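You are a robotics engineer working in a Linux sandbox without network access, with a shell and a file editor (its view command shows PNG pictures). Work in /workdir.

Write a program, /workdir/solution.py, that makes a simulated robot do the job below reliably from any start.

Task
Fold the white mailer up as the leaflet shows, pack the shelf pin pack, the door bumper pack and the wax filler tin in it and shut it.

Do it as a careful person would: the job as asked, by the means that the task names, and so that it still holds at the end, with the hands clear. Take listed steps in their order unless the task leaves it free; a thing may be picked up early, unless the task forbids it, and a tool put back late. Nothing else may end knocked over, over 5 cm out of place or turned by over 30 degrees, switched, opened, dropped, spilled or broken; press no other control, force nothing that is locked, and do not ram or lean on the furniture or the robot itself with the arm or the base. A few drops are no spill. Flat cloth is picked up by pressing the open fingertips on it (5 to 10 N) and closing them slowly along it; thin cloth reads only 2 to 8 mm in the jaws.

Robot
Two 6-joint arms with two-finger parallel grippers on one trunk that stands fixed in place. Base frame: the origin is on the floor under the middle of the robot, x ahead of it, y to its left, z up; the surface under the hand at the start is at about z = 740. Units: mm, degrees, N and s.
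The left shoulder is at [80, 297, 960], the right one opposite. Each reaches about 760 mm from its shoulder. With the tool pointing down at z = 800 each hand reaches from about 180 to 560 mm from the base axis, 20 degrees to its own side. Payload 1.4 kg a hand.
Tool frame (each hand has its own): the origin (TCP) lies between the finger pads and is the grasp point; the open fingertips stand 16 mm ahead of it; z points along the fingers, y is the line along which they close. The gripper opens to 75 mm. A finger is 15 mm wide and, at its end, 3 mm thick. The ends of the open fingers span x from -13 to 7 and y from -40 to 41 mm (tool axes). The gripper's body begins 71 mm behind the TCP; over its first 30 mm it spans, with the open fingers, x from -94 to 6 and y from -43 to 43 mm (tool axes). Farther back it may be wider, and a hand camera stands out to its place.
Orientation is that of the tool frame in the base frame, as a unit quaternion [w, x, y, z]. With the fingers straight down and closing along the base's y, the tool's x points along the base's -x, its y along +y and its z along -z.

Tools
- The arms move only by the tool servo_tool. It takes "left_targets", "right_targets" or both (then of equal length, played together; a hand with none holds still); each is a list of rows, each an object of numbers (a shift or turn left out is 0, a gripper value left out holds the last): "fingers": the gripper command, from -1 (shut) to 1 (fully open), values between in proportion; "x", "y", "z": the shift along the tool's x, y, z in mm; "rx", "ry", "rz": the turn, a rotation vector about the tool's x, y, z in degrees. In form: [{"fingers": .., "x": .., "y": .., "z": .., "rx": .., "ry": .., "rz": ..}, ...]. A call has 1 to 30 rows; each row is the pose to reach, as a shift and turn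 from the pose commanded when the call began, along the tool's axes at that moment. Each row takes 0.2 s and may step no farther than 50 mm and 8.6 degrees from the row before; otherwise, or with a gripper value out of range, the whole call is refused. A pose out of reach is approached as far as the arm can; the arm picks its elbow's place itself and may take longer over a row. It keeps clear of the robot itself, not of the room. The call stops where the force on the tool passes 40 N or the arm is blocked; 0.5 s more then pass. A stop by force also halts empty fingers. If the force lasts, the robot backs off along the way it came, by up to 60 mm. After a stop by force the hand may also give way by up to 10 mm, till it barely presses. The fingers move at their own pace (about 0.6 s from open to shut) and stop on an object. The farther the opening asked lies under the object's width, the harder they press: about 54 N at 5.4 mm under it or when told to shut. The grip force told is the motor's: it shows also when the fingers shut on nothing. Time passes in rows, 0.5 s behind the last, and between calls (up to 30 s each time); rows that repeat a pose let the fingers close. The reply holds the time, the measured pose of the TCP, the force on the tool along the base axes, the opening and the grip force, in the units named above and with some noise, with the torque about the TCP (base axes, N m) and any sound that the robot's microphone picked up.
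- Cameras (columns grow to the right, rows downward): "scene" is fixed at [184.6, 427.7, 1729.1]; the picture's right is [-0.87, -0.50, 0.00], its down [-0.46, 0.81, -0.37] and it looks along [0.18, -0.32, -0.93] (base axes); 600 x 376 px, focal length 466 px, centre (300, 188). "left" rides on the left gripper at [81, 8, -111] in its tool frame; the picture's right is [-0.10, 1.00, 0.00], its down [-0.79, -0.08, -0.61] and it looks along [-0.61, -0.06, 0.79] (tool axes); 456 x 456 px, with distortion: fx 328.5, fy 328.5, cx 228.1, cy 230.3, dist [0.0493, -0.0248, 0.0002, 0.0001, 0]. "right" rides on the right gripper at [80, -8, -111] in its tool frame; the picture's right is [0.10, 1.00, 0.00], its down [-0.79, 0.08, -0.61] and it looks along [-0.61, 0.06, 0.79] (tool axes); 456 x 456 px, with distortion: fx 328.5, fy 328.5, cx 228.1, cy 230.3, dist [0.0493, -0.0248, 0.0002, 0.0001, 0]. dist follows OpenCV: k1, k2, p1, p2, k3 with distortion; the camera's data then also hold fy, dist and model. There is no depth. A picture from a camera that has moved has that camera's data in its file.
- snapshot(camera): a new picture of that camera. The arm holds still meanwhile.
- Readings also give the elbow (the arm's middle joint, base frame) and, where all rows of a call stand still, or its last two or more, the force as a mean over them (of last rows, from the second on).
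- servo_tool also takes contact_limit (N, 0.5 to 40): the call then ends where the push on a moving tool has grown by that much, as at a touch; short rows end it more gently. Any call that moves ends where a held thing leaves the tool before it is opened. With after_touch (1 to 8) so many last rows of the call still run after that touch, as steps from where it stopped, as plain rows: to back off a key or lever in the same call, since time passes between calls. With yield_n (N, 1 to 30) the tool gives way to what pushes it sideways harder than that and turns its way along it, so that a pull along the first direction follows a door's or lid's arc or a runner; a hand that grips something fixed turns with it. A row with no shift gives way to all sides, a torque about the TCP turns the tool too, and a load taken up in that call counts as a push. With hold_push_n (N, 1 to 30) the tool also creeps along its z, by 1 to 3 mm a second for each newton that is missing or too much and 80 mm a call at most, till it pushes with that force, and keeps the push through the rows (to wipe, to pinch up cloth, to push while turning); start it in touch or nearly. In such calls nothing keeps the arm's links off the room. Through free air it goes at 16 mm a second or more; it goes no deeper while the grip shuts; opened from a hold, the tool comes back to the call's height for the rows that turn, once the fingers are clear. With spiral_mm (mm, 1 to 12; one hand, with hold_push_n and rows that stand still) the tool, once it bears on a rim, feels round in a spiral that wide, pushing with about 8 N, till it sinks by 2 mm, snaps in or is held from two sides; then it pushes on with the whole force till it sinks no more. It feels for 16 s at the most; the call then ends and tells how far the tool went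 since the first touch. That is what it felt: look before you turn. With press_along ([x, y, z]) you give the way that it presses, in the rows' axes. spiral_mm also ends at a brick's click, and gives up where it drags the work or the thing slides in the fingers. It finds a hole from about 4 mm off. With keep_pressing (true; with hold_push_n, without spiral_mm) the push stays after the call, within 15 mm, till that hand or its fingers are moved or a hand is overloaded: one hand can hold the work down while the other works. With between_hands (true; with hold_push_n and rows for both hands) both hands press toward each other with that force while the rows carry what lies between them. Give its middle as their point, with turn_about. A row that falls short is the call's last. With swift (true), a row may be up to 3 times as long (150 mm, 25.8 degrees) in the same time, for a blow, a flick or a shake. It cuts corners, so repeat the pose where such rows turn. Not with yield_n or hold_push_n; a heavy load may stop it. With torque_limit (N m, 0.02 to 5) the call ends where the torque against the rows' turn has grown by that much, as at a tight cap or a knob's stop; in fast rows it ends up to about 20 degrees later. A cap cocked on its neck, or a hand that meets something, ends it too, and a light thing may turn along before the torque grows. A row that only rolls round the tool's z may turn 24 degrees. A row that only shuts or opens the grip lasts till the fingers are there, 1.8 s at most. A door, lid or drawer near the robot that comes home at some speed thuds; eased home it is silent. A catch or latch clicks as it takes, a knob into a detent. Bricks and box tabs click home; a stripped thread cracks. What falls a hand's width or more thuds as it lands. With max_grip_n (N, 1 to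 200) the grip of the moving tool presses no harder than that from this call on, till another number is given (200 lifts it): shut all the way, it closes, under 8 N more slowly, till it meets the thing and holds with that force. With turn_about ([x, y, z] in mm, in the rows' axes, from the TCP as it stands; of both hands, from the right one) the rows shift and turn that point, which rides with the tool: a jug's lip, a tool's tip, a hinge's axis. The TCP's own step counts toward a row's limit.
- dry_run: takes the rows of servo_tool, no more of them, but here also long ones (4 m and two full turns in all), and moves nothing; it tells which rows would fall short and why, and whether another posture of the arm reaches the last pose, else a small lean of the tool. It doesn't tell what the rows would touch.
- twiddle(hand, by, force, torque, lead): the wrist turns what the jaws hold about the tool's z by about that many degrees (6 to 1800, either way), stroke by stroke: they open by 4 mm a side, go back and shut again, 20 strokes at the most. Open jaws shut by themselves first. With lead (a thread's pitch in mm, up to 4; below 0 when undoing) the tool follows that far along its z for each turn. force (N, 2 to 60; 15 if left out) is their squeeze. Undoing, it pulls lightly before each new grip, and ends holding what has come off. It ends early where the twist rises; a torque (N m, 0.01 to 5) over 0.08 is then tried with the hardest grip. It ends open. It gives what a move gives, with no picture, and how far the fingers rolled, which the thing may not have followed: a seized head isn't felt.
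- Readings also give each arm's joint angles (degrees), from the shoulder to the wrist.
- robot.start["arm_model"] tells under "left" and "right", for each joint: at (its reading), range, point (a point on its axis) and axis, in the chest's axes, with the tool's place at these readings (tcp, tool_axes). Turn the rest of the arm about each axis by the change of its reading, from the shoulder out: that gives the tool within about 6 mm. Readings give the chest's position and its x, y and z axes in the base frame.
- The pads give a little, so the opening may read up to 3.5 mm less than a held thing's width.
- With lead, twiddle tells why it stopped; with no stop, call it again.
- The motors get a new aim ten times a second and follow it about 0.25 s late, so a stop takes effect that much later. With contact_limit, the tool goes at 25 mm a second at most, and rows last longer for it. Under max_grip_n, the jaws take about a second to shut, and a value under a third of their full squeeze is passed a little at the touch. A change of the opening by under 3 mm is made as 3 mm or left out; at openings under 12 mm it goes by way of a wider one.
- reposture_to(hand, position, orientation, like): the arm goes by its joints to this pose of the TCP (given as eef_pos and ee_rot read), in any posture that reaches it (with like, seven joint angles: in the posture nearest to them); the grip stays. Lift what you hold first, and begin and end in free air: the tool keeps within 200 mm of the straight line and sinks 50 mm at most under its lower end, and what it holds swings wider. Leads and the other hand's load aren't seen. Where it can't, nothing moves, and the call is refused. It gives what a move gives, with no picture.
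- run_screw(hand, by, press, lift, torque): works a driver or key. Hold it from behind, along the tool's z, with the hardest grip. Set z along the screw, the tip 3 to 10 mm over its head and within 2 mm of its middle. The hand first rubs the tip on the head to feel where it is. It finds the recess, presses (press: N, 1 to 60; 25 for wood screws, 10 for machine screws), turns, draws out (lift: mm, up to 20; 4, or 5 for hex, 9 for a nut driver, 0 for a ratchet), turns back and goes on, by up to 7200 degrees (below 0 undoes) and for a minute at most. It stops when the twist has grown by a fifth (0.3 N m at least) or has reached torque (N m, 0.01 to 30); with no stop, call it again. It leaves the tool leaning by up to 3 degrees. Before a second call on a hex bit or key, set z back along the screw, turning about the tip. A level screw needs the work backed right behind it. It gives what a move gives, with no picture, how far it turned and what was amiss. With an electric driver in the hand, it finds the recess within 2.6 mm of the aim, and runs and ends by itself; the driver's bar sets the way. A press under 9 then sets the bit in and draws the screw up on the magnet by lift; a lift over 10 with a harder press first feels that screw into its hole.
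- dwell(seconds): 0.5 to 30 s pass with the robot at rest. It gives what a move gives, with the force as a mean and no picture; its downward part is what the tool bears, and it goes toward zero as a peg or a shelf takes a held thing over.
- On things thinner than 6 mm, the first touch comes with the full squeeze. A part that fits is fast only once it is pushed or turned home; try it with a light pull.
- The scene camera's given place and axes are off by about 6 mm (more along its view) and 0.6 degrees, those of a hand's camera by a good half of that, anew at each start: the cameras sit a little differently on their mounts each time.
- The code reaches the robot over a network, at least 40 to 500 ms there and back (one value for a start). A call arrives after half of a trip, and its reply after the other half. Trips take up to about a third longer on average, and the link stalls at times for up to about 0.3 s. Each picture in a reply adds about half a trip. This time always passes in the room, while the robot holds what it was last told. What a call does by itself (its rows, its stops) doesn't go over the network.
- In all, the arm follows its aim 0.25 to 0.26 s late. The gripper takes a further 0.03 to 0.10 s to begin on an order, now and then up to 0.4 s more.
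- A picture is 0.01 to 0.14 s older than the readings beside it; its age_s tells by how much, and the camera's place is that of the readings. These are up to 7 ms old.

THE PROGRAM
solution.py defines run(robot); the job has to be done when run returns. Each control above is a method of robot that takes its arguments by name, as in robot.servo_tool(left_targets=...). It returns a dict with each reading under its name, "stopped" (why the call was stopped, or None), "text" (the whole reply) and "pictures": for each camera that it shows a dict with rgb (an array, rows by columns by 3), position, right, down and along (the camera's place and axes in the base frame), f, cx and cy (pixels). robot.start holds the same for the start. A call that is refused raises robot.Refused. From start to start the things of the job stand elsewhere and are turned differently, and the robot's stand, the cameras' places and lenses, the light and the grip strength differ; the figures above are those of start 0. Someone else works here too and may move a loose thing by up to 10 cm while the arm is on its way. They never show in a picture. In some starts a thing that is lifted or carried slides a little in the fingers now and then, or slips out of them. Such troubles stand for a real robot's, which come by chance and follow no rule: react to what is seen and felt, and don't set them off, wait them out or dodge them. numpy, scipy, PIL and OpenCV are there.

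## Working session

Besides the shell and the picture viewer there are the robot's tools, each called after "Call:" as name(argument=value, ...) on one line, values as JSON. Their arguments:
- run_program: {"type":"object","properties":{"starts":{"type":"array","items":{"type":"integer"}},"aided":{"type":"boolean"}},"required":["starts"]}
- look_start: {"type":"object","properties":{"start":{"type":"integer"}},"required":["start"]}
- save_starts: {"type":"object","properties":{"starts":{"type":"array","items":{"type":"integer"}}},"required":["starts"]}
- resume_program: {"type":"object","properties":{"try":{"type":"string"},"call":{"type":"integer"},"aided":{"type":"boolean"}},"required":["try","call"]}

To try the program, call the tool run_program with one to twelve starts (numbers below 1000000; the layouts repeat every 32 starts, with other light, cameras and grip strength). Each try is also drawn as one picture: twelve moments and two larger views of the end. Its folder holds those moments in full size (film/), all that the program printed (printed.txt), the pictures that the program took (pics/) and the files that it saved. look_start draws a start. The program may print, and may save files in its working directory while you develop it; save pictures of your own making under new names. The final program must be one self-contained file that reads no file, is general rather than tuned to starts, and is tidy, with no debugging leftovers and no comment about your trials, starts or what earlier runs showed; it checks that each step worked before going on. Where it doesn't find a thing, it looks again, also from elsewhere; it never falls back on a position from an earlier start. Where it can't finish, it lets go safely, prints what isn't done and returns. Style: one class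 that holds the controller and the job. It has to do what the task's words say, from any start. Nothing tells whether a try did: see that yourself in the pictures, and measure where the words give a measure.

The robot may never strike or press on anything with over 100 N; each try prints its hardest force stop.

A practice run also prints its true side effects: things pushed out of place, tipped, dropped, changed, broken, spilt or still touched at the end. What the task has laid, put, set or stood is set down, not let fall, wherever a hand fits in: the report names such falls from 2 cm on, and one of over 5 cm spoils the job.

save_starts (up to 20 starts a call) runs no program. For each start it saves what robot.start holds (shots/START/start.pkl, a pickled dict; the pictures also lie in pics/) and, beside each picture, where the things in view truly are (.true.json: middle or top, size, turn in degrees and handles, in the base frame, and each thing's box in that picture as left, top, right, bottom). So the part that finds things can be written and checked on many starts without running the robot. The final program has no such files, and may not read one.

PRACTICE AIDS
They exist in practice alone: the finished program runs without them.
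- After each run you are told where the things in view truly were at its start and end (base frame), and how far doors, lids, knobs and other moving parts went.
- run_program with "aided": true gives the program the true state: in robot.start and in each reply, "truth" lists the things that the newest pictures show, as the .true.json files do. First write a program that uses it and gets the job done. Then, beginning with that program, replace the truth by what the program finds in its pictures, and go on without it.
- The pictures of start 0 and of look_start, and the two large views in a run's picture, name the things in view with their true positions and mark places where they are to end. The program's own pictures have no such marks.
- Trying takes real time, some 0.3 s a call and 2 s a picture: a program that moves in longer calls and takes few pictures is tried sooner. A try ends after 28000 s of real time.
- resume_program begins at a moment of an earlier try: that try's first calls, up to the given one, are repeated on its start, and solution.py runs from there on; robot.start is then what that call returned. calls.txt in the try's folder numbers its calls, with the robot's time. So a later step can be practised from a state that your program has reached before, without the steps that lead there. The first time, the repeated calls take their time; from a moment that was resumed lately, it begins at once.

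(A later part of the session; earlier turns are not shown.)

```bash
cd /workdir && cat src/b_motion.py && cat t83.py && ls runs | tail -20
```

```text
class Job:
    def __init__(self, robot):
        self.robot = robot
        self.reply = robot.start
        self.bracket = {h: inv(self.read(h)) @ self.given(robot.start['pictures'][h]) for h in SIGN}
        self.error = {'scene': np.zeros(6), L: np.zeros(18), R: np.zeros(18)}   # of camera, joints and shoulder
        self.stand = {h: self.footing(h) for h in SIGN}
        self.sent = {h: self.read(h) for h in SIGN}       # the pose that the robot was last told
        self.q = {h: self.joints(h) for h in SIGN}        # the joint angles last aimed at
        self.way = {h: np.zeros(6) for h in SIGN}         # the way that each joint last went
        self.trim = {h: np.zeros(6) for h in SIGN}
        self.force = {h: np.zeros(3) for h in SIGN}       # what each hand is to press with ...
        self.contact = {h: TIP for h in SIGN}             # ... at this point of the tool
        self.gap = {h: 75.0 for h in SIGN}
        self.told = dict.fromkeys(SIGN)                   # the opening that the robot was last told
        self.heard = ''
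        self.bench = (385, 170, -90)                      # where both hands reach the mailer best
        self.box = flat(*self.bench)
        self.angle = dict.fromkeys(PANELS, 0.0)
        self.doubt = {}                                   # how far off the angle of each bent flap may be
        self.things = {}                                  # name: (x, y, yaw) of what is still to be packed
        self.load = None                                  # the thing in the right hand and the pose that took it
        self.near = self.far = self.left = self.right = 0     # how far the table is known to be free

    # ---------------------------------------------------------------- arms

    def read(self, hand):
        w, x, y, z = self.reply[hand + '_ee_rot']
        return pose(Rotation.from_quat([x, y, z, w]).as_matrix(), self.reply[hand + '_eef_pos'])

    def joints(self, hand, read=None):
        """The joint angles behind the play in the gears, for a pose as the motors tell it."""
        q = inverse(hand, self.read(hand) if read is None else read)[0]
        return q - BACKLASH * np.clip(2 * (inverse(hand, self.sent[hand])[0] - q) / STICTION, -1, 1)

    def footing(self, hand):
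        """Where the arm truly stands. Its errors are counted about the tool's home, as they cancel there."""
        told, bent = (forward(hand, HOME + offset)[:3, 3] for offset in (0, self.error[hand][6:12]))
        return shift(*told) @ awry(self.error[hand][12:]) @ ry(-0.65) @ shift(*-bent)

    def limbs(self, hand, q):
        """True frames of the joints and of the tool."""
        return self.stand[hand] @ links(hand, HOME + GEARING * (q - HOME) + self.error[hand][6:12])

    def place(self, hand, q):
        return self.limbs(hand, q)[-1]

    def reach(self, hand, T):
        """Joint angles that truly give a tool pose, and how much room is left to any limit of the arm."""
        q, room = inverse(hand, inv(self.stand[hand]) @ T)
        q = HOME + (q - HOME - self.error[hand][6:12]) / GEARING
        return q, min(room, (q - LIMITS[:, 0]).min(), (LIMITS[:, 1] - q).min())

    def actual(self, hand):
        return self.place(hand, self.joints(hand))

    def aim(self, hand):
        return self.place(hand, self.q[hand])

    def opening(self, hand):
        return self.reply[hand + '_finger_gap']

    def solve(self, hand, T):
        """Joint angles for a tool pose. At the edge of the reach the tool leans a little about its fingertips."""
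        tip = apply(T, TIP)
        pivot = shift(*tip) @ rz(heading(tip[:2] - (60, 300 * SIGN[hand])))
        for lean in sorted(range(-14, 15), key=abs):
            q, room = self.reach(hand, pivot @ ry(lean) @ inv(pivot) @ T)
            if room >= 1:
                return q
        raise Trouble(f'the {hand} hand cannot reach {tip.round()}')

    def choose(self, hand, options, poses, room=6, over=0):
        """The first option whose poses the hand reaches with room to spare and with its body
        that much over the table, else the roomiest."""
        return max(options, key=lambda option: min(
            room, *(min(self.reach(hand, T)[1], headroom(T) - over) for T in poses(*option))))

    def play(self, paths, gaps=None, forces=None, **options):
        """Runs paths of joint angles. The aims lead the soft joints by their friction
        and by what it takes to press with the wanted force."""
        aims, fingers = {}, {}
        for hand, path in paths.items():
            before = self.force[hand]
            after = np.array((forces or {}).get(hand, before), float)
            aims[hand] = [inverse(hand, self.sent[hand])[0]]
            for i, q in enumerate(path):
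                last = self.force[hand]
                self.force[hand] = before + (after - before) * min(1, (i + 1) / np.clip(len(path) - 1, 1, 3))
                self.way[hand] = np.clip(self.way[hand] + (q - self.q[hand]) / 0.2, -1, 1)
                self.q[hand] = q
                J = jacobian(hand, q, self.contact[hand])
                give = np.degrees(np.r_[self.force[hand] @ J[:, :3], min(last, self.force[hand], key=norm) @ J[:, 3:]] / STIFFNESS)
                aim = q + STICTION * self.way[hand] + self.trim[hand] + give
                for _ in range(20 if norm(give) else 0):  # the robot takes no aim in its bench or far from the tool
                    far = norm((forward(hand, aim) - forward(hand, q))[:3, 3]) > 128
                    if not far and clearance({hand: aim}) > 4:
                        break
                    aim -= give / 20 * np.repeat([far, 1], 3)
                aims[hand].append(np.clip(aim, LIMITS[:, 0] + 1, LIMITS[:, 1] - 1))
            wanted = (gaps or {}).get(hand)
            fingers[hand] = np.broadcast_to(self.gap[hand] if wanted is None else wanted, len(path))
            self.gap[hand] = fingers[hand][-1]
        self.stream([{h: (forward(h, aims[h][i + 1]), fingers[h][i]) for h in paths}
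                     for i in range(len(path))], options)

    def stream(self, rows, options):
        """Sends rows of {hand: (pose, opening)} in as many calls as it takes. A stop makes both
        hands forget their aims; after a harmless one they take them up again."""
        idle, repeated = {h: (self.sent[h], self.gap[h]) for h in SIGN if h not in rows[0]}, False
        for _ in range(40):
            fine, before = [], self.sent
            for row in rows:
                steps = [inv(before[h]) @ T for h, (T, _) in row.items()]
                n = int(max(max(norm(D[:3, 3]) / 45, norm(turn_of(D)) / 8.2) for D in steps)) + 1
                fine += [{h: (blend(before[h], T, (i + 1) / n), gap) for h, (T, gap) in row.items()} for i in range(n)]
                before = {h: T for h, (T, _) in row.items()}
            targets = {}
            for row in fine[:30]:
                for hand, (T, gap) in row.items():
                    D = inv(self.sent[hand]) @ T
                    values = dict(zip(('x', 'y', 'z', 'rx', 'ry', 'rz'), map(float, [*D[:3, 3], *turn_of(D)])))
                    if hand not in idle and (gap != self.told[hand] or 'max_grip_n' in options):
                        values['fingers'], self.told[hand] = float(np.clip(gap / 37.5 - 1, -1, 1)), gap
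                    targets.setdefault(hand + '_targets', []).append(values)
            self.reply = self.robot.servo_tool(**targets, **options)
            self.heard += self.reply.get('heard', '')
            stopped = self.reply['stopped']
            short = [hand for hand in SIGN if any(hand in key and 'out of reach' in key for key in self.reply)]
            done = min(30, len(fine))
            self.sent.update({hand: T for hand, (T, _) in fine[done - 1].items()})
            lost = list(SIGN) if stopped else short
            self.sent.update({hand: self.read(hand) for hand in lost})
            self.told.update(dict.fromkeys(lost))
            for hand in short:
                self.anchor(hand)
            if short and not (stopped or repeated) and all(norm((self.actual(h) - self.aim(h))[:3, 3]) < 25 for h in lost):
                rows, repeated = fine[-1:] * 3, True      # the hand has got there, and only its aim is lost
                continue
            if short or (stopped and 'left the tool' not in stopped):
                for hand in lost:
                    self.q[hand], self.force[hand] = self.joints(hand), np.zeros(3)
                raise Trouble(stopped or f'the {short[0]} arm cannot take a pose')
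            rows = fine[done:]
            if stopped:
                found = re.search(r'row (\d+)', stopped)
                rows = [{**idle, **row} for row in fine[min(int(found[1]) if found else done, len(fine) - 1):]]
                options = {key: value for key, value in options.items() if key != 'max_grip_n'}
            if not rows:
                return
        raise Trouble('a move does not come to its end')

    def anchor(self, hand):
        """Sets the robot's aim to where the hand is, as there is no telling it after a row that fell short."""
        with suppress(self.robot.Refused):
            self.reply = self.robot.reposture_to(hand=hand, position=self.reply[hand + '_eef_pos'],
                                                 orientation=self.reply[hand + '_ee_rot'],
                                                 like=self.reply[hand + '_joint angles'])

    def move_both(self, goals, gaps=None, forces=None, step=30, swing=6, by_joints=False, wait=0, **options):
        """Leads each hand through its list of poses; an opening may be given for each pose."""
        gaps = gaps or {}
        paths, fingers = {h: [] for h in goals}, {h: [] for h in goals}
        at, opening = {h: self.aim(h) for h in goals}, dict(self.gap)
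        for k in range(len(next(iter(goals.values())))):
            def between(h, t):
                if by_joints:
                    return self.place(h, (1 - t) * self.reach(h, at[h])[0] + t * self.solve(h, goals[h][k]))
                return blend(at[h], goals[h][k], t)

            parts = [inv(between(h, i / 4)) @ between(h, (i + 1) / 4) for h in goals for i in range(4)]
            n = int(4 * max(max(norm(D[:3, 3]) / step, norm(turn_of(D)) / swing) for D in parts) - 1e-3) + 1
            for h in goals:
                paths[h] += [self.solve(h, between(h, (i + 1) / n)) for i in range(n)]
                if np.ndim(gaps.get(h)):
                    fingers[h] += list(np.linspace(opening[h], gaps[h][k], n + 1)[1:])
                    opening[h] = gaps[h][k]
                else:
                    fingers[h] += [self.gap[h] if gaps.get(h) is None else gaps[h]] * n
                at[h] = goals[h][k]
        self.play({h: p + p[-1:] * wait for h, p in paths.items()},
                  {h: f + f[-1:] * wait for h, f in fingers.items()}, forces, **options)

    def move(self, hand, poses, gap=None, force=None, **options):
        self.move_both({hand: poses if isinstance(poses, list) else [poses]}, {hand: gap},
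                       None if force is None else {hand: force}, **options)

    def press(self, hand, down, rows=4):
        self.play({hand: [self.q[hand]] * rows}, forces={hand: (0, 0, -down)})

    def fingers(self, hand, gap, rows=2, **options):
        self.play({hand: [self.q[hand]] * rows}, {hand: gap}, **options)

    def dwell(self, seconds):
        """A crease that is held for a while keeps more of its bend."""
        self.reply = self.robot.dwell(seconds=seconds)
        self.heard += self.reply.get('heard', '')

    def grip(self, hand, newtons):
        """Shuts the fingers where they are and tells the opening."""
        self.fingers(hand, 0, rows=4, max_grip_n=newtons)
        return self.opening(hand)

    def settle(self, hand):
        """Works off what is left of the hand's error in free air."""
        for _ in range(2):
            if norm(apply(self.actual(hand), TIP) - apply(self.aim(hand), TIP)) < 1.2:
                return
            error = self.q[hand] - self.joints(hand)
            slack = inverse(hand, self.sent[hand])[0] - self.joints(hand)
            self.way[hand] = np.where(abs(error) > 0.08, np.sign(error), np.clip(slack / STICTION, -1, 1))
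            self.trim[hand] += np.where(error * slack > 0, np.clip(slack - STICTION * self.way[hand], -1, 1)
                                        * (abs(slack) > STICTION), 0)
            self.play({hand: [self.q[hand]]})

    def relax(self, hand):
        """Aims the hand at where it is, so that it no longer strains at what it touches."""
        self.q[hand], self.way[hand], self.trim[hand] = self.joints(hand), np.zeros(6), np.zeros(6)
        self.play({hand: [self.q[hand]] * 2}, forces={hand: (0, 0, 0)})

    def close_in(self, goals, most):
        """Moves the aims on by what the loaded fingertips fall short of their goals."""
        for _ in range(2):
            lag = {h: apply(T, TIP) - apply(self.actual(h), TIP) for h, T in goals.items()}
            self.move_both({h: [shift(*np.clip(lag[h], -np.array(most), most)) @ self.aim(h)] for h in goals}, step=8, wait=1)

    def raised(self, T, height):
        return shift(z=max(0, TABLE + height - apply(T, TIP)[2])) @ T

    def travel(self, goals, gaps=None, height=100, **options):
        """Takes hands up to a height, across and down to their goals; round by their own
        sides where the direct way is too narrow."""
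        for hand in goals:
            self.trim[hand], self.contact[hand] = np.zeros(6), TIP
        if any(norm(self.force[h]) or apply(self.aim(h), TIP)[2] < TABLE + height - 5 for h in goals):
            self.move_both({h: [self.raised(self.aim(h), height)] for h in goals}, forces={h: (0, 0, 0) for h in goals})
        stops = {h: [self.raised(T, height), T] for h, T in goals.items()}
        over = {h: self.solve(h, stops[h][0]) for h in goals}
        room = [clearance({**self.q, **{h: (1 - t) * self.q[h] + t * over[h] for h in goals}}) for t in np.linspace(0, 1, 15)]
        if min(room) < min(room[0], room[-1], 8) - 3 or any(self.parked(h) for h in goals):
            stops = {h: [self.aside(h)] + stops[h] for h in goals}
        self.move_both(stops, gaps, step=42, swing=8, by_joints=True, wait=2, **options)

    def aside(self, hand):
        return shift(270, 400 * SIGN[hand], TABLE + 200) @ tool(180)

    def nook(self, hand):
        """Where a hand waits: swung out so far that the arm hides nothing from the scene camera."""
        shoulder = shift(60, 300 * SIGN[hand])
        return shoulder @ rz({L: 70, R: -30}[hand]) @ inv(shoulder) @ self.aside(hand)

    def parked(self, hand):
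        return norm((self.aim(hand) - self.nook(hand))[:3, 3]) < 20

    def park(self, *hands, height=100):
        hands = [hand for hand in hands if not self.parked(hand)]
        if hands:
            self.travel({h: self.aside(h) for h in hands}, height=height)
            self.move_both({h: [self.nook(h)] for h in hands}, step=42, swing=8, by_joints=True)

    # ---------------------------------------------------------------- the mailer's geometry

    def hinge(self, name, angle=None, box=None):
        """Frame of a panel's crease."""
        parent, frame, _ = PANELS[name]
        if parent is None:
            return (self.box if box is None else box) @ frame
        return self.panel(parent, angle, box) @ frame

    def panel(self, name, angle=None, box=None):
        return self.hinge(name, angle, box) @ ry(-(angle or self.angle)[name])

    def touches(self, hand, postures, margin):
        """Whether an arm comes that near to a raised flap in any of these postures."""
        balls = [spheres(hand, self.limbs(hand, q)) for q in postures]
        middles, radii = np.vstack([p for p, _ in balls]), np.hstack([r + margin for _, r in balls])
        for name, (_, _, outline) in PANELS.items():
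            frame = self.panel(name)
            p = apply(inv(frame), middles)
            beyond = np.maximum(0, np.maximum(np.min(outline, 0) - p[:, :2], p[:, :2] - np.max(outline, 0)))
            if frame[2, 2] < 0.99 and (np.hypot(norm(beyond), p[:, 2]) < radii).any():
                return True
        return False

    def across(self, H, x, z, tilt, along=0, lean=0, aside=0):
        """Tool pose that closes across the crease H. The point `aside` from the middle of the
        fingertips toward the crease's parent lies at (x, z), and `along` farther from the robot
        than the crease's origin. The body tilts over the parent and leans toward the robot."""
        away = np.sign(H[0, 1] - H[1, 1] / 3)
        return H @ shift(x, along * away, z) @ ry(-tilt) @ shift(aside) @ tool(-90 * away, lean, -90 * away)

from rp import *
ims=[]
for d in sys.argv[1:]:
  j,S,T,_=load(d)
  r=T[-1]
  shots=setup(j,S,r); wob={i: WOBBLE if s.camera in SIGN else WOBBLE * (2, 2, 4, 0.3, 0.3, 0.3) for i,s in enumerate(shots)}
  f=j.fit(shots,{'box':(5,5,2),**wob,**j.doubt}); w=CARRIES['lid'][f.owner]*np.where(f.distance<400,1,.25)
  print(d,j.doubt,j.angle['lid'],f.left['lid'],w@f.met,w.sum())
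  ims+=[draw(j,s,1,f"{j.angle['lid']:.0f}")[:376] for s in shots[::-1]]
sheet(ims,4,scale=.8)
088_start1014
089_start1014
090_start1014
091_start1014
092_start1014
093_start240
093_start241
093_start242
093_start243
093_start244
093_start245
093_start247
093_start248
093_start249
093_start250
093_start251
093_start252
094_start249
095_start249
096_start249
```

```bash
cd /workdir && cat src/c_vision.py
```

```text
    # ---------------------------------------------------------------- seeing

    def develop(self, camera, picture):
        """Frees a picture of its distortion and marks where the arms hide the view."""
        f, centre = picture['f'], np.array([picture['cx'], picture['cy']])
        lens = np.array([[f, 0, centre[0]], [0, picture.get('fy', f), centre[1]], [0, 0, 1]])
        ideal = np.array([[f, 0, centre[0]], [0, f, centre[1]], [0, 0, 1]])
        size = np.array(picture['rgb'].shape[1::-1])
        maps = cv2.initUndistortRectifyMap(lens, np.array(picture.get('dist', [0] * 5), float), None, ideal, size, cv2.CV_32FC1)
        rgb = cv2.remap(np.asarray(picture['rgb'], np.float32), *maps, cv2.INTER_CUBIC, borderMode=cv2.BORDER_REPLICATE)
        rgb = np.maximum(cv2.GaussianBlur(rgb, (0, 0), 0.6), 0)
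        shot = SimpleNamespace(camera=camera, f=f, centre=centre, size=size, rgb=rgb, given=self.given(picture),
                               light=np.log(rgb[..., 2] * 0.5 + rgb[..., 1] * 0.5 + 15), wobble=np.zeros(6))
        if camera in SIGN:
            shot.q = self.joints(camera, shot.given @ inv(self.bracket[camera]))
        free = np.zeros(rgb.shape[:2], np.uint8)
        free[(maps[0] > 1) & (maps[1] > 1) & (maps[0] < size[0] - 2) & (maps[1] < size[1] - 2)] = 1
        for hand in SIGN:
            parts = arm_parts(self.limbs(hand, shot.q if hand == camera else self.joints(hand)), self.opening(hand))
            for corners in parts[-3:] if hand == camera else parts:
                uv, depth = pixels(shot, self.viewpoint(shot), corners)
                if depth.max() > 40:
                    cv2.fillConvexPoly(free, cv2.convexHull(uv.astype(np.int32)), 0)
        shot.free = cv2.erode(free, np.ones((7, 7)))
        return shot

    @staticmethod
    def given(picture):
        axes = np.c_[picture['right'], picture['down'], picture['along']]
        return pose(Rotation.from_matrix(axes).as_matrix(), picture['position'])

    def shoot(self, camera):
        return self.develop(camera, self.robot.snapshot(camera=camera)['pictures'][camera])

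    def viewpoint(self, shot):
        """The camera's pose for a picture, with all that is known of its errors."""
        name = shot.camera
        T = self.place(name, shot.q) @ self.bracket[name] if name in SIGN else shot.given
        return T @ awry(self.error[name]) @ awry(shot.wobble)

    def frames(self):
        """For each panel, the move from its place in the flat blank to where it is."""
        return np.array([self.panel(name) for name in NAMES]) @ UNFOLD

    def match(self, shots, doubt, reach):
        """Sets the mailer's edges against the pictures. Tells for each point its panel, how it moves
        with each unknown, the steps of brightness near it, and how near the camera is."""
        frames, found = self.frames(), []
        for i, shot in enumerate(shots):
            camera = self.viewpoint(shot)
            owner, place, slope = visible_edges(frames, shot, camera)
            if not len(owner):
                continue
            wrench, blocks = np.c_[slope, np.radians(np.cross(place, slope))], []
            for key, sigma in doubt.items():
                twists = np.zeros((len(sigma), 6))
                if key in ('box', shot.camera, i) or key in PANELS:
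                    for k, change in enumerate(np.eye(len(sigma)) * 1e-3):
                        before = self.panel(key if key in PANELS else 'floor')
                        self.nudge(shots, key, change)
                        D = camera @ inv(self.viewpoint(shot)) @ self.panel(key if key in PANELS else 'floor') @ inv(before)
                        self.nudge(shots, key, -change)
                        twists[k] = np.r_[D[:3, 3], turn_of(D)] * 1e3
                blocks.append(wrench @ twists.T * (CARRIES[key][owner, None] if key in PANELS else 1))
            off, clear, free = steps_near(shot, pixels(shot, camera, place)[0], unit(slope @ camera[:3, :2]), reach)
            found.append([a[free] for a in (owner, np.hstack(blocks), off, clear, norm(place - camera[:3, 3]))])
        if not found:
            raise Trouble('the mailer is out of sight')
        return [np.concatenate(parts) for parts in zip(*found)]

    def nudge(self, shots, key, change):
        if key == 'box':
            self.box = flat(*(unflat(self.box) + change))
        elif key in PANELS:
            self.angle[key] += change[0]
        elif key in self.error:
            self.error[key] += change
            self.stand.update({key: self.footing(key)} if key in SIGN else {})
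        else:
            shots[key].wobble += change

    def fit(self, shots, doubt, search=True):
        """Adjusts the unknowns, each known so far to within its doubt, till the mailer's edges fall on
        those in the pictures. Tells the doubt that is left and the share of edges that were found."""
        doubt = {key: np.atleast_1d(np.array(sigma, float)) for key, sigma in doubt.items()}
        ends = np.cumsum([len(sigma) for sigma in doubt.values()])
        where = {key: slice(end - len(sigma), end) for (key, sigma), end in zip(doubt.items(), ends)}
        sigma = np.hstack(list(doubt.values()))
        moved = np.hstack([shots[key].wobble if isinstance(key, int) else self.error.get(key, 0 * doubt[key]) for key in doubt])
        spread = sigma.copy()
        for key in ['box'] + [name for name in NAMES if doubt.get(name, 0) > 2.5] if search else []:
            part, size = where[key], doubt[key]
            if key == 'box':
                grid, starts, spread[part] = np.array(list(product(np.linspace(-2.6, 2.6, 19), repeat=3))) * size, [0], size / 7
            else:
                n = int(size[0] * 0.3 + 0.5)
                grid, starts, spread[part] = np.arange(-4, 4.1)[:, None], 8 * np.arange(-n, n + 1), 0.6
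            best = (-np.inf, None)
            for start in starts:
                self.nudge(shots, key, start + 0 * size)
                owner, J, off, clear, _ = self.match(shots, doubt, 60 if key == 'box' else 30)
                self.nudge(shots, key, -start + 0 * size)
                use = np.ones(len(J), bool) if key == 'box' else CARRIES[key][owner]
                J, off, clear = J[use], off[use], clear[use]
                width = np.sqrt(1 + J ** 2 @ spread ** 2)[:, None]
                table = (clear[..., None] * np.exp(-0.5 * ((np.arange(-64, 65) - off[..., None]) / width[..., None]) ** 2)).max(1)
                index = np.clip(J[:, part] @ grid.T + 64.5, 0, 128).astype(int)
                score = np.take_along_axis(table / np.sqrt(width), index, 1).sum(0) - 0.5 * (((start + grid) / size) ** 2).sum(1)
                best = max(best, (score.max(), start + grid[score.argmax()]), key=lambda choice: choice[0])
            self.nudge(shots, key, best[1])
            moved[part] += best[1]
        for loose in (1, 0.4, 0.1):
            owner, J, off, clear, distance = self.match(shots, doubt, 30 if loose == 1 else 12)
            change, rows = np.zeros(len(sigma)), np.arange(len(J))
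            width = np.sqrt(J ** 2 @ spread ** 2) * loose * search + 1 + 2 * loose
            for share in (1, 1, 0.8, 0.6, 0.5):
                miss = off - (J @ change)[:, None]
                weights = clear / (1 + (miss / np.maximum(width * share, 1)[:, None]) ** 2) ** 2
                pick = weights.argmax(1)
                weight = weights[rows, pick] / np.maximum(width * share / 2, 1)
                information = J.T @ (J * weight[:, None]) + np.diag(sigma ** -2)
                change = np.linalg.solve(information, J.T @ (weight * off[rows, pick]) - moved / sigma ** 2)
            moved += change
            for key, part in where.items():
                self.nudge(shots, key, change[part])
        left = np.sqrt(np.diag(np.linalg.inv(information)))
        met = ((abs(miss) < 2) & (clear > 0.1)).any(1)
        return SimpleNamespace(left={key: left[part] for key, part in where.items()}, owner=owner, met=met, distance=distance)

    def bent(self, name, angle, doubt=12):
        self.angle[name], self.doubt[name] = angle, doubt

    def fix(self, name, angle):
        self.angle[name] = angle
        self.doubt.pop(name, None)

    def look(self, *hands, doubt=5):
        """Measures the mailer's place and its flaps' angles with the scene camera and those of some hands."""
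        return self.study([self.shoot(camera) for camera in ('scene', *hands)], doubt)

    def study(self, shots, doubt):
        """Fits the mailer to pictures; searches round its last place if it matches poorly there.
        Tells the share of its edges that were found."""
        box, angle, fits = self.box, dict(self.angle), []
        wobbles = {i: WOBBLE if shot.camera in SIGN else WOBBLE * (2, 2, 4, 0.3, 0.3, 0.3) for i, shot in enumerate(shots)}
        for handicap in (0, 0.15):
            if handicap:
                self.scan(shots, unflat(box)[2] + 3 * np.arange(-doubt - 10, doubt + 11), 110 + 3 * doubt)
            found = self.fit(shots, {'box': (doubt, doubt, 0.4 * doubt), **wobbles, **self.doubt})
            fits.append((found.met.sum() / max(70, len(found.met)) - handicap, found, self.box, self.angle))
            self.box, self.angle = box, dict(angle)
            if fits[-1][0] > 0.6:
                break
            for shot in shots:
                shot.wobble[:] = 0
        share, found, *place = max(fits, key=lambda fit: fit[0])
        if share < 0.35:
            raise Trouble('the mailer is not to be seen')
        self.box, self.angle = place
        for name in self.doubt:
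            afar = 0.25 if self.doubt[name] > 4 and 'ear' not in name else 0
            weight = CARRIES[name][found.owner] * np.where(found.distance < 400, 1, afar)
            if weight @ found.met > max(8, 0.65 * weight.sum()) and found.left[name][0] < 1.5:
                self.doubt[name] = 2
            else:
                self.angle[name] = angle[name]
        return share

    def measure(self, hand, *names):
        """Looks till the angles of these flaps are known, also from other places."""
        self.look(hand)
        for name in names:
            for view in ((0, 0), (70, 20, 90), (-70, 20, -90), (0, 35)):
                middle = apply(self.panel(name), (*np.mean(PANELS[name][2], 0), 0))
                if self.doubt[name] > 4 and self.face(hand, middle, 130, *view):
                    self.look(hand)
            if self.doubt[name] > 4:
                raise Trouble(f'the {name} flap is not to be seen')

    def approach(self, hand, goal, gap, height=100, flap=None, doubt=5, **options):
        """Goes to the pose that `goal` tells and looks from there, above all at one flap; goes again
        if the mailer is found elsewhere."""
        if flap:
            self.doubt[flap] = max(self.doubt[flap], 8) if flap in self.doubt else 1
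        for _ in range(3):
            T = goal()
            self.travel({hand: T}, {hand: gap}, height, **options)
            self.look(hand, doubt=doubt)
            if norm(apply(goal(), TIP) - apply(T, TIP)) < 10 and norm(turn_of(inv(T) @ goal())) < 10:
                return
        raise Trouble('the mailer does not stay in its place')

    def scan(self, shots, yaws, span=900):
        """Looks for the mailer's outline within a span of its last place, in pictures laid flat on the table."""
        x, y = np.meshgrid(np.arange(0, 900, 4.0), np.arange(-400, 700, 4.0))
        field, best = np.zeros((2, *x.shape), np.float32), (-np.inf, None)
        for shot in shots:
            uv, depth = pixels(shot, self.viewpoint(shot), np.dstack([x, y, 0 * x + TABLE + 2]))
            uv = uv.astype(np.float32)
            light = cv2.GaussianBlur(cv2.remap(shot.light, uv, None, cv2.INTER_LINEAR), (0, 0), 0.7)
            fall = -np.array(np.gradient(light))[::-1]
            free = cv2.erode(cv2.remap(shot.free, uv, None, cv2.INTER_NEAREST), np.ones((3, 3))) * (depth > 30)
            field += fall / np.hypot(np.hypot(*fall), 0.06) * free
        field = [cv2.GaussianBlur(part, (0, 0), 1) for part in field]
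        camera, place = self.viewpoint(shots[0]), unflat(self.box)[:2]
        whole = SimpleNamespace(f=shots[0].f, centre=np.array([2000, 2000]), size=np.array([4000, 4000]))
        for yaw in yaws:
            self.box = flat(*place, yaw)
            _, points, slope = visible_edges(self.frames(), whole, camera)
            sight = points - camera[:3, 3]
            cells = ((points + sight * ((TABLE + 2 - points[:, 2]) / sight[:, 2])[:, None])[:, :2] - place) / 4 + 90.5
            stencil = np.zeros((181, 181, 2), np.float32)
            np.add.at(stencil, tuple(np.clip(cells, 0, 180).astype(int).T[::-1]), unit(slope[:, :2]))
            score = sum(cv2.filter2D(field[k], -1, stencil[..., k], borderType=cv2.BORDER_CONSTANT) for k in (0, 1))
            score *= np.hypot(x - place[0], y - place[1]) < span
            best = max(best, (score.max(), (x.flat[score.argmax()], y.flat[score.argmax()], yaw)), key=lambda choice: choice[0])
        self.box = flat(*best[1])

    def face(self, hand, target, distance, roll=0, lean=0, toward=0):
        """Takes a hand to where, that far from a point, its camera has it in free view; tells whether it got there.
        It rolls and leans as told, counted from the way to the shoulder, and leans on as the reach calls for."""
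        home = heading(np.array([60, 300 * SIGN[hand]]) - target[:2])
        top = max(apply(self.panel(name), (max(outline)[0], 0, 0))[2] for name, (_, _, outline) in PANELS.items()) - TABLE
        for more in sorted(range(-24, 61, 6), key=abs):
            T = shift(*target) @ rz(home) @ ry(more) @ tool(roll, lean, toward) @ shift(distance * 0.3 - 36, 0, -distance)
            q, room = self.reach(hand, T)
            if (room > 10 and clearance({**self.q, hand: q}) > 20 and headroom(T) > 50 and T[2, 3] > TABLE + 0.6 * distance
                    and T[0, 3] > 190 and not self.touches(hand, np.linspace(self.q[hand], q, 6)[2:], 20)):
                with suppress(Trouble):
                    self.travel({hand: T}, height=min(top + 65, 110))
                    return True
                break
        return False

    def survey(self, hand):
        """Pictures of the flat blank from many postures."""
        spots = apply(self.box, cuboid((-110, 110), (-62, 62, 140), [3]))
        spots = sorted(spots, key=lambda p: norm(p[:2] - (60, 300 * SIGN[hand])))
        views = ((270, 0), (130, 80), (190, 20, 28, 90), (110, 0, 36), (190, -20, 28, -90), (130, -80), (90, -20),
                 (220, 50), (220, -50), (160, 0, 14, 90), (160, 0, 14, -90))
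        shots = (self.shoot(hand) for i, view in enumerate(views) if any(self.face(hand, spots[k], *view) for k in (i % 3, 0)))
        return list(islice(shots, 7))

    def register(self, shot):
        """Shifts a picture's viewpoint till it agrees with the blank; tells whether it shows enough of it."""
        box, camera = self.box, self.viewpoint(shot)
        for start in sorted(product((0, 35, -35), repeat=2), key=norm):
            self.box, shot.wobble = shift(*start) @ box, np.zeros(6)
            with suppress(Trouble):
                self.fit([shot], {'box': (12, 12, 4), 0: (3, 3, 6, 1.5, 1.5, 1.5)})
                found = self.fit([shot], {'box': (3, 3, 1), 0: (6, 6, 9, 3, 3, 3)}, search=False)
                if found.met.sum() > max(40, 0.75 * len(found.met)):
                    D = inv(camera) @ box @ inv(self.box) @ self.viewpoint(shot)
                    self.box, shot.wobble = box, np.r_[D[:3, 3], turn_of(D)]
                    return True
        self.box = box
        return False

    def adjust(self, shots):
        """Finds the errors of the arms and cameras from pictures of the flat blank, leaving out
        pictures that don't agree with the rest; tells whether enough of them do."""
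        shots = [shot for shot in shots if self.register(shot)]
        arm = (2.5, 2.5, 2.5, 0.35, 0.35, 0.35, 0.7, 0.6, 0.6, 2.5, 2, 3, 4, 4, 4, 0.3, 0.3, 0.01)
        while min(sum(shot.camera == hand for shot in shots) for hand in SIGN) >= 4:
            self.fit(shots, {'box': (30, 30, 5), 'scene': (5, 5, 9, 0.5, 0.5, 0.5), L: arm, R: arm,
                             **dict.fromkeys(range(len(shots)), WOBBLE)}, search=False)
            odd = [norm(shot.wobble / WOBBLE) for shot in shots]
            if max(odd) < 6:
                return True
            del shots[np.argmax(odd)]
        return False

    def calibrate(self):
        """Finds the blank and learns from pictures of it how the arms and cameras truly stand; tells the pictures."""
        first = self.develop('scene', self.robot.start['pictures']['scene'])
        self.park(L, R)
        for _ in range(3):
            shots = [self.shoot('scene')]
            self.scan([first, *shots], range(-180, 180, 4))
            self.study(shots, 5)
            before = self.box
            for hand in SIGN:
                shots += self.survey(hand)
                self.park(hand)
            first = self.shoot('scene')
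            self.study([first], 5)
            shots[0].wobble[:] = 0
            if norm(unflat(self.box) - unflat(before)) < 2 and self.adjust(shots):
                return shots
        raise Trouble('the pictures of the blank do not agree')

    def lay_flat(self, shot, x, y, height=0):
        """The logarithms of a picture's colours on a grid over the table, and where nothing hides the view."""
        camera, points = self.viewpoint(shot), np.dstack([x, y, 0 * x + TABLE + height])
        uv, depth = pixels(shot, camera, points)
        free = cv2.remap(shot.free, uv.astype(np.float32), None, cv2.INTER_NEAREST) * (depth > 30)
        free *= pierce(self.frames(), camera[:3, 3], points.reshape(-1, 3)).max(0).reshape(x.shape) < 0
        return np.log(cv2.remap(shot.rgb, uv.astype(np.float32), None, cv2.INTER_LINEAR) + 8), free

    def table_edge(self, shots):
        """How far ahead the table begins: the farthest long edge that runs across before the robot."""
        x, y = np.meshgrid(np.arange(150, 410, 2.0), np.arange(-560, 500, 4.0))
        steps, seen = 0, 30
        for level, free in (self.lay_flat(shot, x, y) for shot in shots):
            free = cv2.erode(free, np.ones((3, 9)))[:, 3:-3]
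            steps += (np.clip(norm(level[:, 6:] - level[:, :-6]) / 0.2 - 0.4, 0, 1) * free).sum(0)
            seen += free.sum(0)
        share = steps / seen
        return x[0, 3:-3][share >= min(0.68, share.max())].max() - 4

    def table_side(self, shots):
        """How far to the right the table is seen to be free of the dark strips that lie there."""
        x, y = np.meshgrid(self.near + np.arange(100, 300, 4.0), np.arange(-90, -240, -3.0))
        dark, seen = 0, 0
        for level, free in (self.lay_flat(shot, x, y) for shot in shots):
            if free.sum() > 300:
                dark += ((level.max(2) < np.percentile(level.max(2)[free > 0], 70) - 0.4) * free).sum(1)
                seen += free.sum(1)
        return y[np.logical_or(dark > 0.45 * seen, seen < 20)].max(initial=y.min())

    def tint(self, name, shot, middle, cells, size):
        """The picture laid flat at the height of a thing's top: its hues, how much of that thing's colour
        they hold, and where nothing hides the view."""
        steps = (np.arange(2 * cells + 1) - cells) * size
        level, free = self.lay_flat(shot, *np.meshgrid(middle[0] + steps, middle[1] + steps), SIZES[name][2])
        hue = level[..., ::2] - level[..., 1:2]
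        hue = (hue - (np.median(hue[free > 0], 0) if free.any() else 0)) @ rz(HUES[name][0])[:2, :2]
        return hue, (np.maximum(hue[..., 0] - 1.5 * abs(hue[..., 1]), 0) * free).astype(np.float32), free.astype(np.float32)

    def spot(self, name, shot, middle, span):
        """Looks for a thing within a span of a place. Tells how well the best find matches, and its (x, y, yaw)."""
        height = SIZES[name][2]
        eye, best = self.viewpoint(shot)[:3, 3], (0, None)
        blobs = cv2.GaussianBlur(np.minimum(self.tint(name, shot, middle, span // 4, 4.0)[1], 0.45), (0, 0), 3.5)
        blobs[:, middle[0] + 4 * (np.arange(len(blobs)) - span // 4) < self.near + 10] = 0
        peaks = np.argwhere((blobs == cv2.dilate(blobs, np.ones((11, 11)))) & (blobs > 0.06))
        for peak in sorted(peaks, key=lambda peak: -blobs[tuple(peak)])[:6]:
            near = middle + (peak[::-1] - span // 4) * 4.0
            hue, tint, free = self.tint(name, shot, near, 75, 1.0)
            core = np.s_[55:96, 55:96]
            strength, (_, leeway, least) = np.percentile(tint[core], 88), HUES[name]
            likeness = np.clip((leeway - abs(heading((hue * tint[..., None] ** 2)[core].sum((0, 1))))) / 5, 0, strength > least)
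            patches = cv2.findContours(np.uint8(tint > least / 2), cv2.RETR_EXTERNAL, cv2.CHAIN_APPROX_SIMPLE)[0]
            tint, filled = np.minimum(tint / max(least, 0.7 * strength), 1), np.zeros_like(tint)
            for patch in patches:                       # print and glare belong to the thing
                cv2.fillConvexPoly(filled, cv2.convexHull(patch), 1)
            tint = np.maximum(tint, cv2.erode(filled, np.ones((5, 5))))
            foot = (eye[:2] - near) * height / (eye[2] - TABLE)
            for yaw in ([0] if name == TIN else range(0, 180, 2)) if likeness else []:
                top = outline_of(name, yaw)
                outline = 0.875 * top if name == TIN else np.r_[top, top * (1 - height / (eye[2] - TABLE)) + foot]
                inside = np.zeros((131, 131), np.float32)
                cv2.fillConvexPoly(inside, cv2.convexHull(((outline + 65) * 16).astype(np.int32)), 1, shift=4)
                stencil = (3 * inside - 2 * cv2.dilate(inside, np.ones((7, 7)))) / inside.sum()
                score = cv2.filter2D((tint - 0.25) * free, -1, stencil, borderType=cv2.BORDER_CONSTANT)[50:101, 50:101]
                row, column = np.unravel_index(score.argmax(), score.shape)
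                best = max(best, (score.max() * likeness, (near[0] + column - 25, near[1] + row - 25, yaw)),
                           key=lambda choice: choice[0])
        return best

    def sight(self, name, shots, middle=(480, -40), span=360):
        """Notes the place of a thing if the pictures show it; tells whether they do."""
        score, place = max((self.spot(name, shot, np.array(middle), span) for shot in shots), key=lambda find: find[0])
        seen = score > (0.38 if span > 100 else 0.25)
        if seen:
            self.things[name] = place
        return seen

    def find(self, *names):
        """Looks all over the table for things, also from other places."""
        known = [self.things[name][:2] for name in names if name in self.things]
        for target in (None, *known, (400, -130), (600, -130), (450, -250), (300, -80), (450, 50), (680, -40)):
            if target is None or self.face(R, np.array([*target, TABLE]), 220):
                shots = [self.shoot('scene'), self.shoot(R)]
                names = [name for name in names if not self.sight(name, shots)]
                if not names:
                    return
        raise Trouble(f'the {names[0]} is not to be seen')
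```

```bash
cd /workdir && cat rp.py && cat src/dev.py && cat mk.py && ls runs/093_start242 | head -20 && tail -40 runs/093_start242/printed.txt | cut -c1-220
```

```text
# replay recorded looks:  rp.py dir... [-dCALL,CALL draws]
from off import *
def short(n): return ''.join(w[0] for w in n.split()) if ' ' in n else n
def load(d):
    j=start(0)[0]; rec=records(d); return j,{r['id']:r for r in rec if r['kind']=='shot'},[r for r in rec if r['kind']=='study'],[r for r in rec if r['kind']=='sight']
def setup(j,S,r):
    j.error={k:v.copy() for k,v in r['error'].items()}; j.stand={h:j.footing(h) for h in SIGN}; j.box=r['box']; j.angle=dict(r['angle']); j.doubt=dict(r.get('doubt',{}))
    return [reshot(j,S[i]) for i in r['ids']]
def replay(j,S,r,verbose=True):
    shots=setup(j,S,r); o=''; bad=False
    try: j.study(shots,r['arg'])
    except Trouble: o='LOST'; bad=True
    e=unflat(j.box)-r['B'][:3]-r['bias']; e[2]=wrap(e[2])
    if abs(e).max()>3.2: o+=f' e{e}'; bad=True
    for k in r['doubt']:
        d=j.angle[k]-r['truth'].get(k,np.nan)
        if abs(d)>max(3,j.doubt[k]) or (r['doubt'][k]>4 and j.doubt[k]>4 and k in r['truth']): o+=f' {short(k)}={j.angle[k]:.0f}({d:+.0f}~{j.doubt[k]:.0f})'; bad=True
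    if bad and verbose: print(r['ids'][-1][0],r['who'],o)
    return shots,bad
if __name__=='__main__':
    dr=[int(c) for a in sys.argv if a[:2]=='-d' for c in a[2:].split(',')]; ims=[]
    for d in [a for a in sys.argv[1:] if a[0]!='-']:
        j,S,T,_=load(d); print('#',d)
        for r in T:
            if r['bias'] is None or (dr and r['ids'][-1][0] not in dr) or not r['doubt']: continue
            shots,bad=replay(j,S,r)
            if dr: ims+=[draw(j,s,1,f'{s.id}') for s in shots[::-1]]
    if ims: sheet(ims,4,scale=.8 if len(ims)>2 else 1)

Job.STEPS=['calibrate','clear','turn','front','carry','front_ears','crease_sides','back_ears','left_side','right_side','pack','wings','tuck','lid']
FIRST=FIRST or 'calibrate'
import sys, pickle, traceback, builtins, time
np.set_printoptions(precision=1,suppress=True,linewidth=200)
LOG=open('log.txt','w')
def print(*a): LOG.write(' '.join(map(str,a))+'\n'); LOG.flush()
REC=open('rec.pkl','wb')
def tname(n):
    n=n[13:].replace(' wall top',' top').replace(' wall','').replace('lid wing','wing').replace(' flap','')
    return n
def short(n): return ''.join(w[0] for w in n.split()) if ' ' in n else n
class Proxy:
    def __init__(s,r,n): s.r=r; s.n=n; s.start=r.start; s.Refused=r.Refused; s.truth={}; s.age={}; s.B=None; s.eat(r.start)
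    def eat(s,r):
        for t in r.get('truth',[]):
            if 'now' in t and t['name'].startswith('white mailer '): s.truth[tname(t['name'])]=t['now']; s.age[tname(t['name'])]=s.n
            if t['name']=='white mailer': s.B=(*t['centre'][:2],t['yaw'],t['tilt'])
            if not t['name'].startswith('white'): s.truth[t['name']]=t
    def __getattr__(s,name):
        def call(**k):
            r=getattr(s.r,name)(**k); s.n+=1; s.eat(r)
            if r.get('stopped') or r.get('heard'): print(f'  [{s.n}] !!',(r.get('stopped') or '')[:70],r.get('heard',''))
            for key in r:
                if 'out of reach' in key: print(f'  [{s.n}] !! SHORT',key[:5],r[key][:110])
            return r
        return call
class Dev(Job):
    seen={}; bias=None
    def note(s,tag,hand=None):
        p=s.robot; ch={k:v for k,v in p.truth.items() if k in PANELS and abs(v-s.seen.get(k,0))>(0.5 if k in('back','front') else 1.4)}; s.seen.update(ch); o=''
        if p.B and norm(np.subtract(p.B,s.seen.get('B',0)))>1.9: s.seen['B']=p.B; o=f' B{tuple(round(v) for v in p.B)}'.replace(', ',',')
        if hand:
            Bi=inv(s.box); t=apply(Bi@s.actual(hand),TIP); e=t-apply(Bi@s.aim(hand),TIP); I=lambda v:'['+' '.join(map(str,v.round().astype(int)))+']'
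            o=f'{hand[0]} {I(t)} e{I(e)} F{I(Bi[:3,:3]@s.reply[hand+"_force"])} g{s.opening(hand)}/{s.reply[hand+"_grip_force"]:.0f}'+o
        print(f'[{p.n}] {tag}',o,*[f'{short(k)}:{v:.0f}' for k,v in ch.items()])
    def report(s):
        if s.robot.B: print('   items',*[f"{k[:4]} {apply(inv(flat(*s.robot.B[:3])),t['centre']).round()} {wrap(t['yaw']-s.robot.B[2]):.0f} t{t['tilt']}" for k,t in s.robot.truth.items() if k in SIZES])
    def troubled(s,t):
        print(f'  [{s.robot.n}] TROUBLE',str(t)[:110],'@',' '.join(f'{f.name}:{f.lineno}' for f in traceback.extract_tb(t.__traceback__)[::-1] if f.name not in('stream','play','move','move_both','attempt','<listcomp>')))
        for c in ('scene',L,R): s.shoot(c)
        s.note('then',L); s.note('then',R)
    def keepit(s,**k): pickle.dump(k,REC); REC.flush()
    def develop(s,cam,p):
        shot=Job.develop(s,cam,p); r=s.robot; shot.id=(r.n,cam)
        s.keepit(kind='shot',id=shot.id,cam=cam,p={**p,'rgb':cv2.imencode('.jpg',np.asarray(p['rgb']),[1,97,0x7,0x111111])[1]},reply={k:v for k,v in s.reply.items() if k not in('pictures','truth','text')},
            sent=dict(s.sent),truth=dict(r.truth),B=r.B,box=s.box,angle=dict(s.angle),bracket=s.bracket,error=s.error)
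        return shot
    def study(s,shots,doubt):
        p=s.robot; before=dict(s.doubt); fresh={k:v for k,v in p.truth.items() if k in PANELS and p.age.get(k,-9)>=p.n-len(shots)}; box0=s.box
        who=[f.name for f in traceback.extract_stack()[::-1] if f.name not in('study','look','measure','approach')][0]
        s.keepit(kind='study',ids=[x.id for x in shots],box=s.box,angle=dict(s.angle),doubt=before,arg=doubt,truth=fresh,B=p.B,error=s.error,bias=s.bias,who=who)
        t0=time.process_time(); o=''
        try: share=Job.study(s,shots,doubt); o+=f'{share:.2f}'
        except Trouble:
            if not (FIX and p.B): raise
            o+='LOST'
        if p.B:
            e=unflat(s.box)-p.B[:3]-(0 if s.bias is None else s.bias); e[2]=wrap(e[2]); o+=f' e{e}' if abs(e).max()>2 else ''
            if FIX and s.bias is not None and (abs(e)>(6,6,2.5)).any(): s.box=flat(*(p.B[:3]+s.bias)); o+=' FIXBOX'
        for k in PANELS:
            d=s.angle[k]-fresh.get(k,s.angle[k])
            if before.get(k,0)>4 or abs(d)>3: o+=f' {short(k)}={s.angle[k]:.0f}({d:+.0f}~{s.doubt.get(k,0):.0f})'+'?'*(k not in fresh)
            if FIX and k in before and abs(d)>5 and not (s.doubt[k]>4 and who in('pinch_up','stand_up','twist_in','raise_back')): s.angle[k]=fresh[k]; o+='FIX'
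        s.note(f'look {who} {o}'+(f' {time.process_time()-t0:.0f}s' if time.process_time()-t0>3 else ''))
        return share
    def sight(s,name,shots,middle=(480,-40),span=360):
        p=s.robot; s.keepit(kind='sight',name=name,ids=[x.id for x in shots],middle=middle,span=span,box=s.box,angle=dict(s.angle),truth=p.truth.get(name),error=s.error,bias=s.bias)
        ok=Job.sight(s,name,shots,middle,span); t=p.truth.get(name); o=''
        if ok and t:
            b=np.zeros(3) if s.bias is None else s.bias; tr=np.array([*t['centre'][:2],t.get('yaw',0)])+b; e=s.things[name]-tr; e[2]=wrap(2*e[2])/2*(name!=TIN); o=f'e{e.round()}'
            if FIX and abs(e).max()>20: s.things[name]=tuple(tr); o+=' FIX'
        print(f'[{p.n}] sight {name[:4]}',np.round(s.things[name]) if ok else 'NONE',o); return ok
    def calibrate(s):
        shots=Job.calibrate(s)
        if s.robot.B: s.bias=unflat(s.box)-s.robot.B[:3]; s.bias[2]=0
        print('  bias',s.bias,'L',s.error[L][6:12],'R',s.error[R][6:12],'edge',s.table_edge(shots)); return shots
    def table_side(s,shots):
        y=Job.table_side(s,shots); print('  side',y); return y
def run(robot):
    st=pickle.loads(STATE) if STATE else None
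    p=Proxy(robot,st['n'] if st else 0)
    if st: p.start={**robot.start,'pictures':{h:robot.snapshot(camera=h)['pictures'][h] for h in SIGN}}; p.n+=2
    j=Dev(p); states={}
    if st: j.__dict__.update(st['job']); p.truth={**st['truth'],**p.truth}; p.B=p.B or st['B']; Dev.seen=dict(st['truth'])
    def keep(name):
        states[name]=pickle.dumps(dict(n=p.n,job={k:v for k,v in j.__dict__.items() if k not in('robot','reply','found')},truth=p.truth,B=p.B)); pickle.dump(states,open('states.pkl','wb'))
    steps=Job.STEPS[Job.STEPS.index(FIRST):]
    try:
        for name in steps:
            keep(name); print(f'== {name} [{p.n}] t={j.reply["time_s"]:.0f}')
            if name==UNTIL: break
            j.attempt(getattr(j,'step_'+name),j.recover)
        else: keep('end'); print(f'== end [{p.n}] t={j.reply["time_s"]:.0f}')
    except Exception:
        print('  File '+' < '.join(f'{f.name}:{f.lineno}' for f in traceback.extract_tb(sys.exc_info()[2])[::-1])+'\n'+repr(sys.exc_info()[1]))
    return j
# mk.py [first [until [try [statename]]]] [-v]: build dev solution.py ; -v = no fixing by truth
import sys,glob,pickle,os
a=[x for x in sys.argv[1:] if x[:1]!='-']+['']*4
src=''.join(open(f).read() for f in sorted(glob.glob('src/[a-f]_*.py')))
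if '-f' in sys.argv:
    import re
    src=re.sub(r'^ *self\.(note\(|report\(|troubled\().*\n','',src,flags=re.M).replace('''Refused) as trouble:
                if tries''','''Refused):
                if tries''')
    open('solution.py','w').write(src); sys.exit()
st=None
if a[2]:
    d=glob.glob(f'runs/{a[2]}*')[0]; st=pickle.load(open(d+'/states.pkl','rb'))[a[3] or a[0]]; print('resume',os.path.basename(d),'call',pickle.loads(st)['n'])
open('solution.py','w').write(src+f'\nSTATE={st!r}\nFIRST={a[0]!r}\nUNTIL={a[1]!r}\nFIX=False\n'+open('src/dev.py').read()+''.join(open(f'ex/{x[2:]}.py').read() for x in sys.argv if x[:2]=='-x'))
calls.txt
film
film.png
log.txt
pics
printed.txt
rec.pkl
solution.py
states.pkl
```

```bash
cd /workdir && sed -n '/== lid/,$p' runs/093_start242/log.txt | cut -c1-170; python3 t83.py runs/093_start242
```

```text
== lid [552] t=1144
[558] (10, 51, np.float64(-25.802136033043336), 14) l [1 32 213] e[1 4 4] F[2 3 2] g45.1/0 lid:6 tuck:50
[559] (12, 72, -12, 15) l [2 23 196] e[2 0 2] F[0 2 2] g55.6/0 back:91 lid:10 tuck:69
[560] (12, 90, 0, 15) l [2 22 186] e[2 -2 4] F[0 1 3] g58.8/0 tuck:81
[561] (13, 105, 11, 12) l [2 20 172] e[2 -5 1] F[0 -1 4] g52.8/0 lid:11 tuck:97
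[562] (15, 120, 23, 6) l [1 23 166] e[1 0 7] F[-1 -4 4] g40.9/2 lid:9 tuck:107
[563] (18, 135, 35) l [1 28 162] e[1 6 13] F[0 -3 4] g29.4/2 lid:10 tuck:118
  [564] !! stopped in row 2 (left hand): the held thing left the tool; the comman 
[565] (18, 140, 36) l [2 28 160] e[2 4 12] F[-1 -1 5] g26.6/1 tuck:124
[566] (36, 132, 36) l [3 3 144] e[3 5 11] F[-1 1 5] g30.1/2 lid:27
[569] (62, 128, 36) l [2 -30 101] e[2 -4 3] F[0 1 4] g33.6/3 B(371,32,-91,0) lid:58 tuck:120
[570] (74, 112, 36) l [-1 -39 75] e[-1 -4 -4] F[1 2 2] g39.9/2 lid:74 tuck:104
[572] closed in l [-3 -36 76] e[-7 -6 -8] F[-1 0 -1] g40.2/1 B(373,35,-92,0)
[573] released l [-5 -43 83] e[-9 0 -7] F[1 -1 1] g58.4/0 tuck:102
[574] down l [-5 -47 67] e[-9 0 -8] F[0 0 3] g58.4/0 lid:88 tuck:92
[577] pressed l [-7 -48 61] e[-11 -1 -13] F[0 0 14] g58.4/0 lid:91 tuck:88
[581] look shut_lid 0.69 e[-0.  10.8 -0.6] 
[587] look step_lid 0.74 e[1.  4.4 0. ] lid=86(-5~2) 
[592] look shut_lid 0.78 lid=87(-4~2) 
[593] down l [-2 -53 63] e[-2 -2 -5] F[0 0 2] g58.4/0
[596] pressed l [-3 -55 60] e[-3 -4 -7] F[-1 -1 15] g58.1/0
[600] look shut_lid 0.67 e[ 0.4 11.8 -0.8] 
[605] look step_lid 0.74 e[-0.5  5.4  0. ] lid=87(-5~2) 
[610] look shut_lid 0.75 lid=87(-4~2) 
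[611] down l [0 -55 63] e[0 -4 -5] F[0 0 1] g58.4/0
[614] pressed l [-3 -56 60] e[-3 -5 -7] F[-1 -1 16] g58.1/0
[618] look shut_lid 0.81 
[623] look step_lid 0.71 e[ 0.3  3.5 -0.2] lid=88(-4~2) 
== end [625] t=1326Traceback (most recent call last):
  File "/workdir/t83.py", line 4, in <module>
    j,S,T,_=load(d)
            ~~~~^^^
  File "/workdir/rp.py", line 5, in load
    j=start(0)[0]; rec=records(d); return j,{r['id']:r for r in rec if r['kind']=='shot'},[r for r in rec if r['kind']=='study'],[r for r in rec if r['kind']=='sight']
                       ~~~~~~~^^^
  File "/workdir/off.py", line 25, in records
    f=open(f'/workdir/runs/{d}/rec.pkl','rb'); out=[]
FileNotFoundError: [Errno 2] No such file or directory: '/workdir/runs/runs/093_start242/rec.pkl'
```

View /workdir/v/a.png

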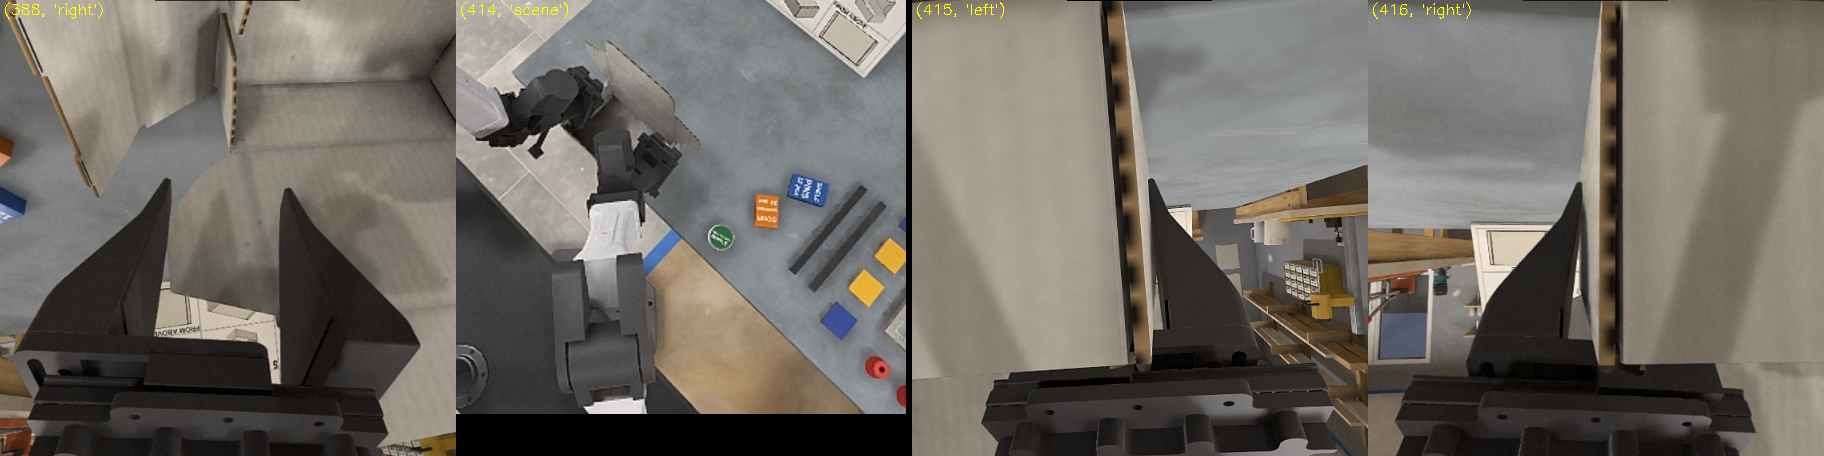

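```bash
cd /workdir && python3 t83.py 093_start242
```

```text
093_start242 {'lid': 8} 87.53783816105721 [0.2] 84.75 113.5
```

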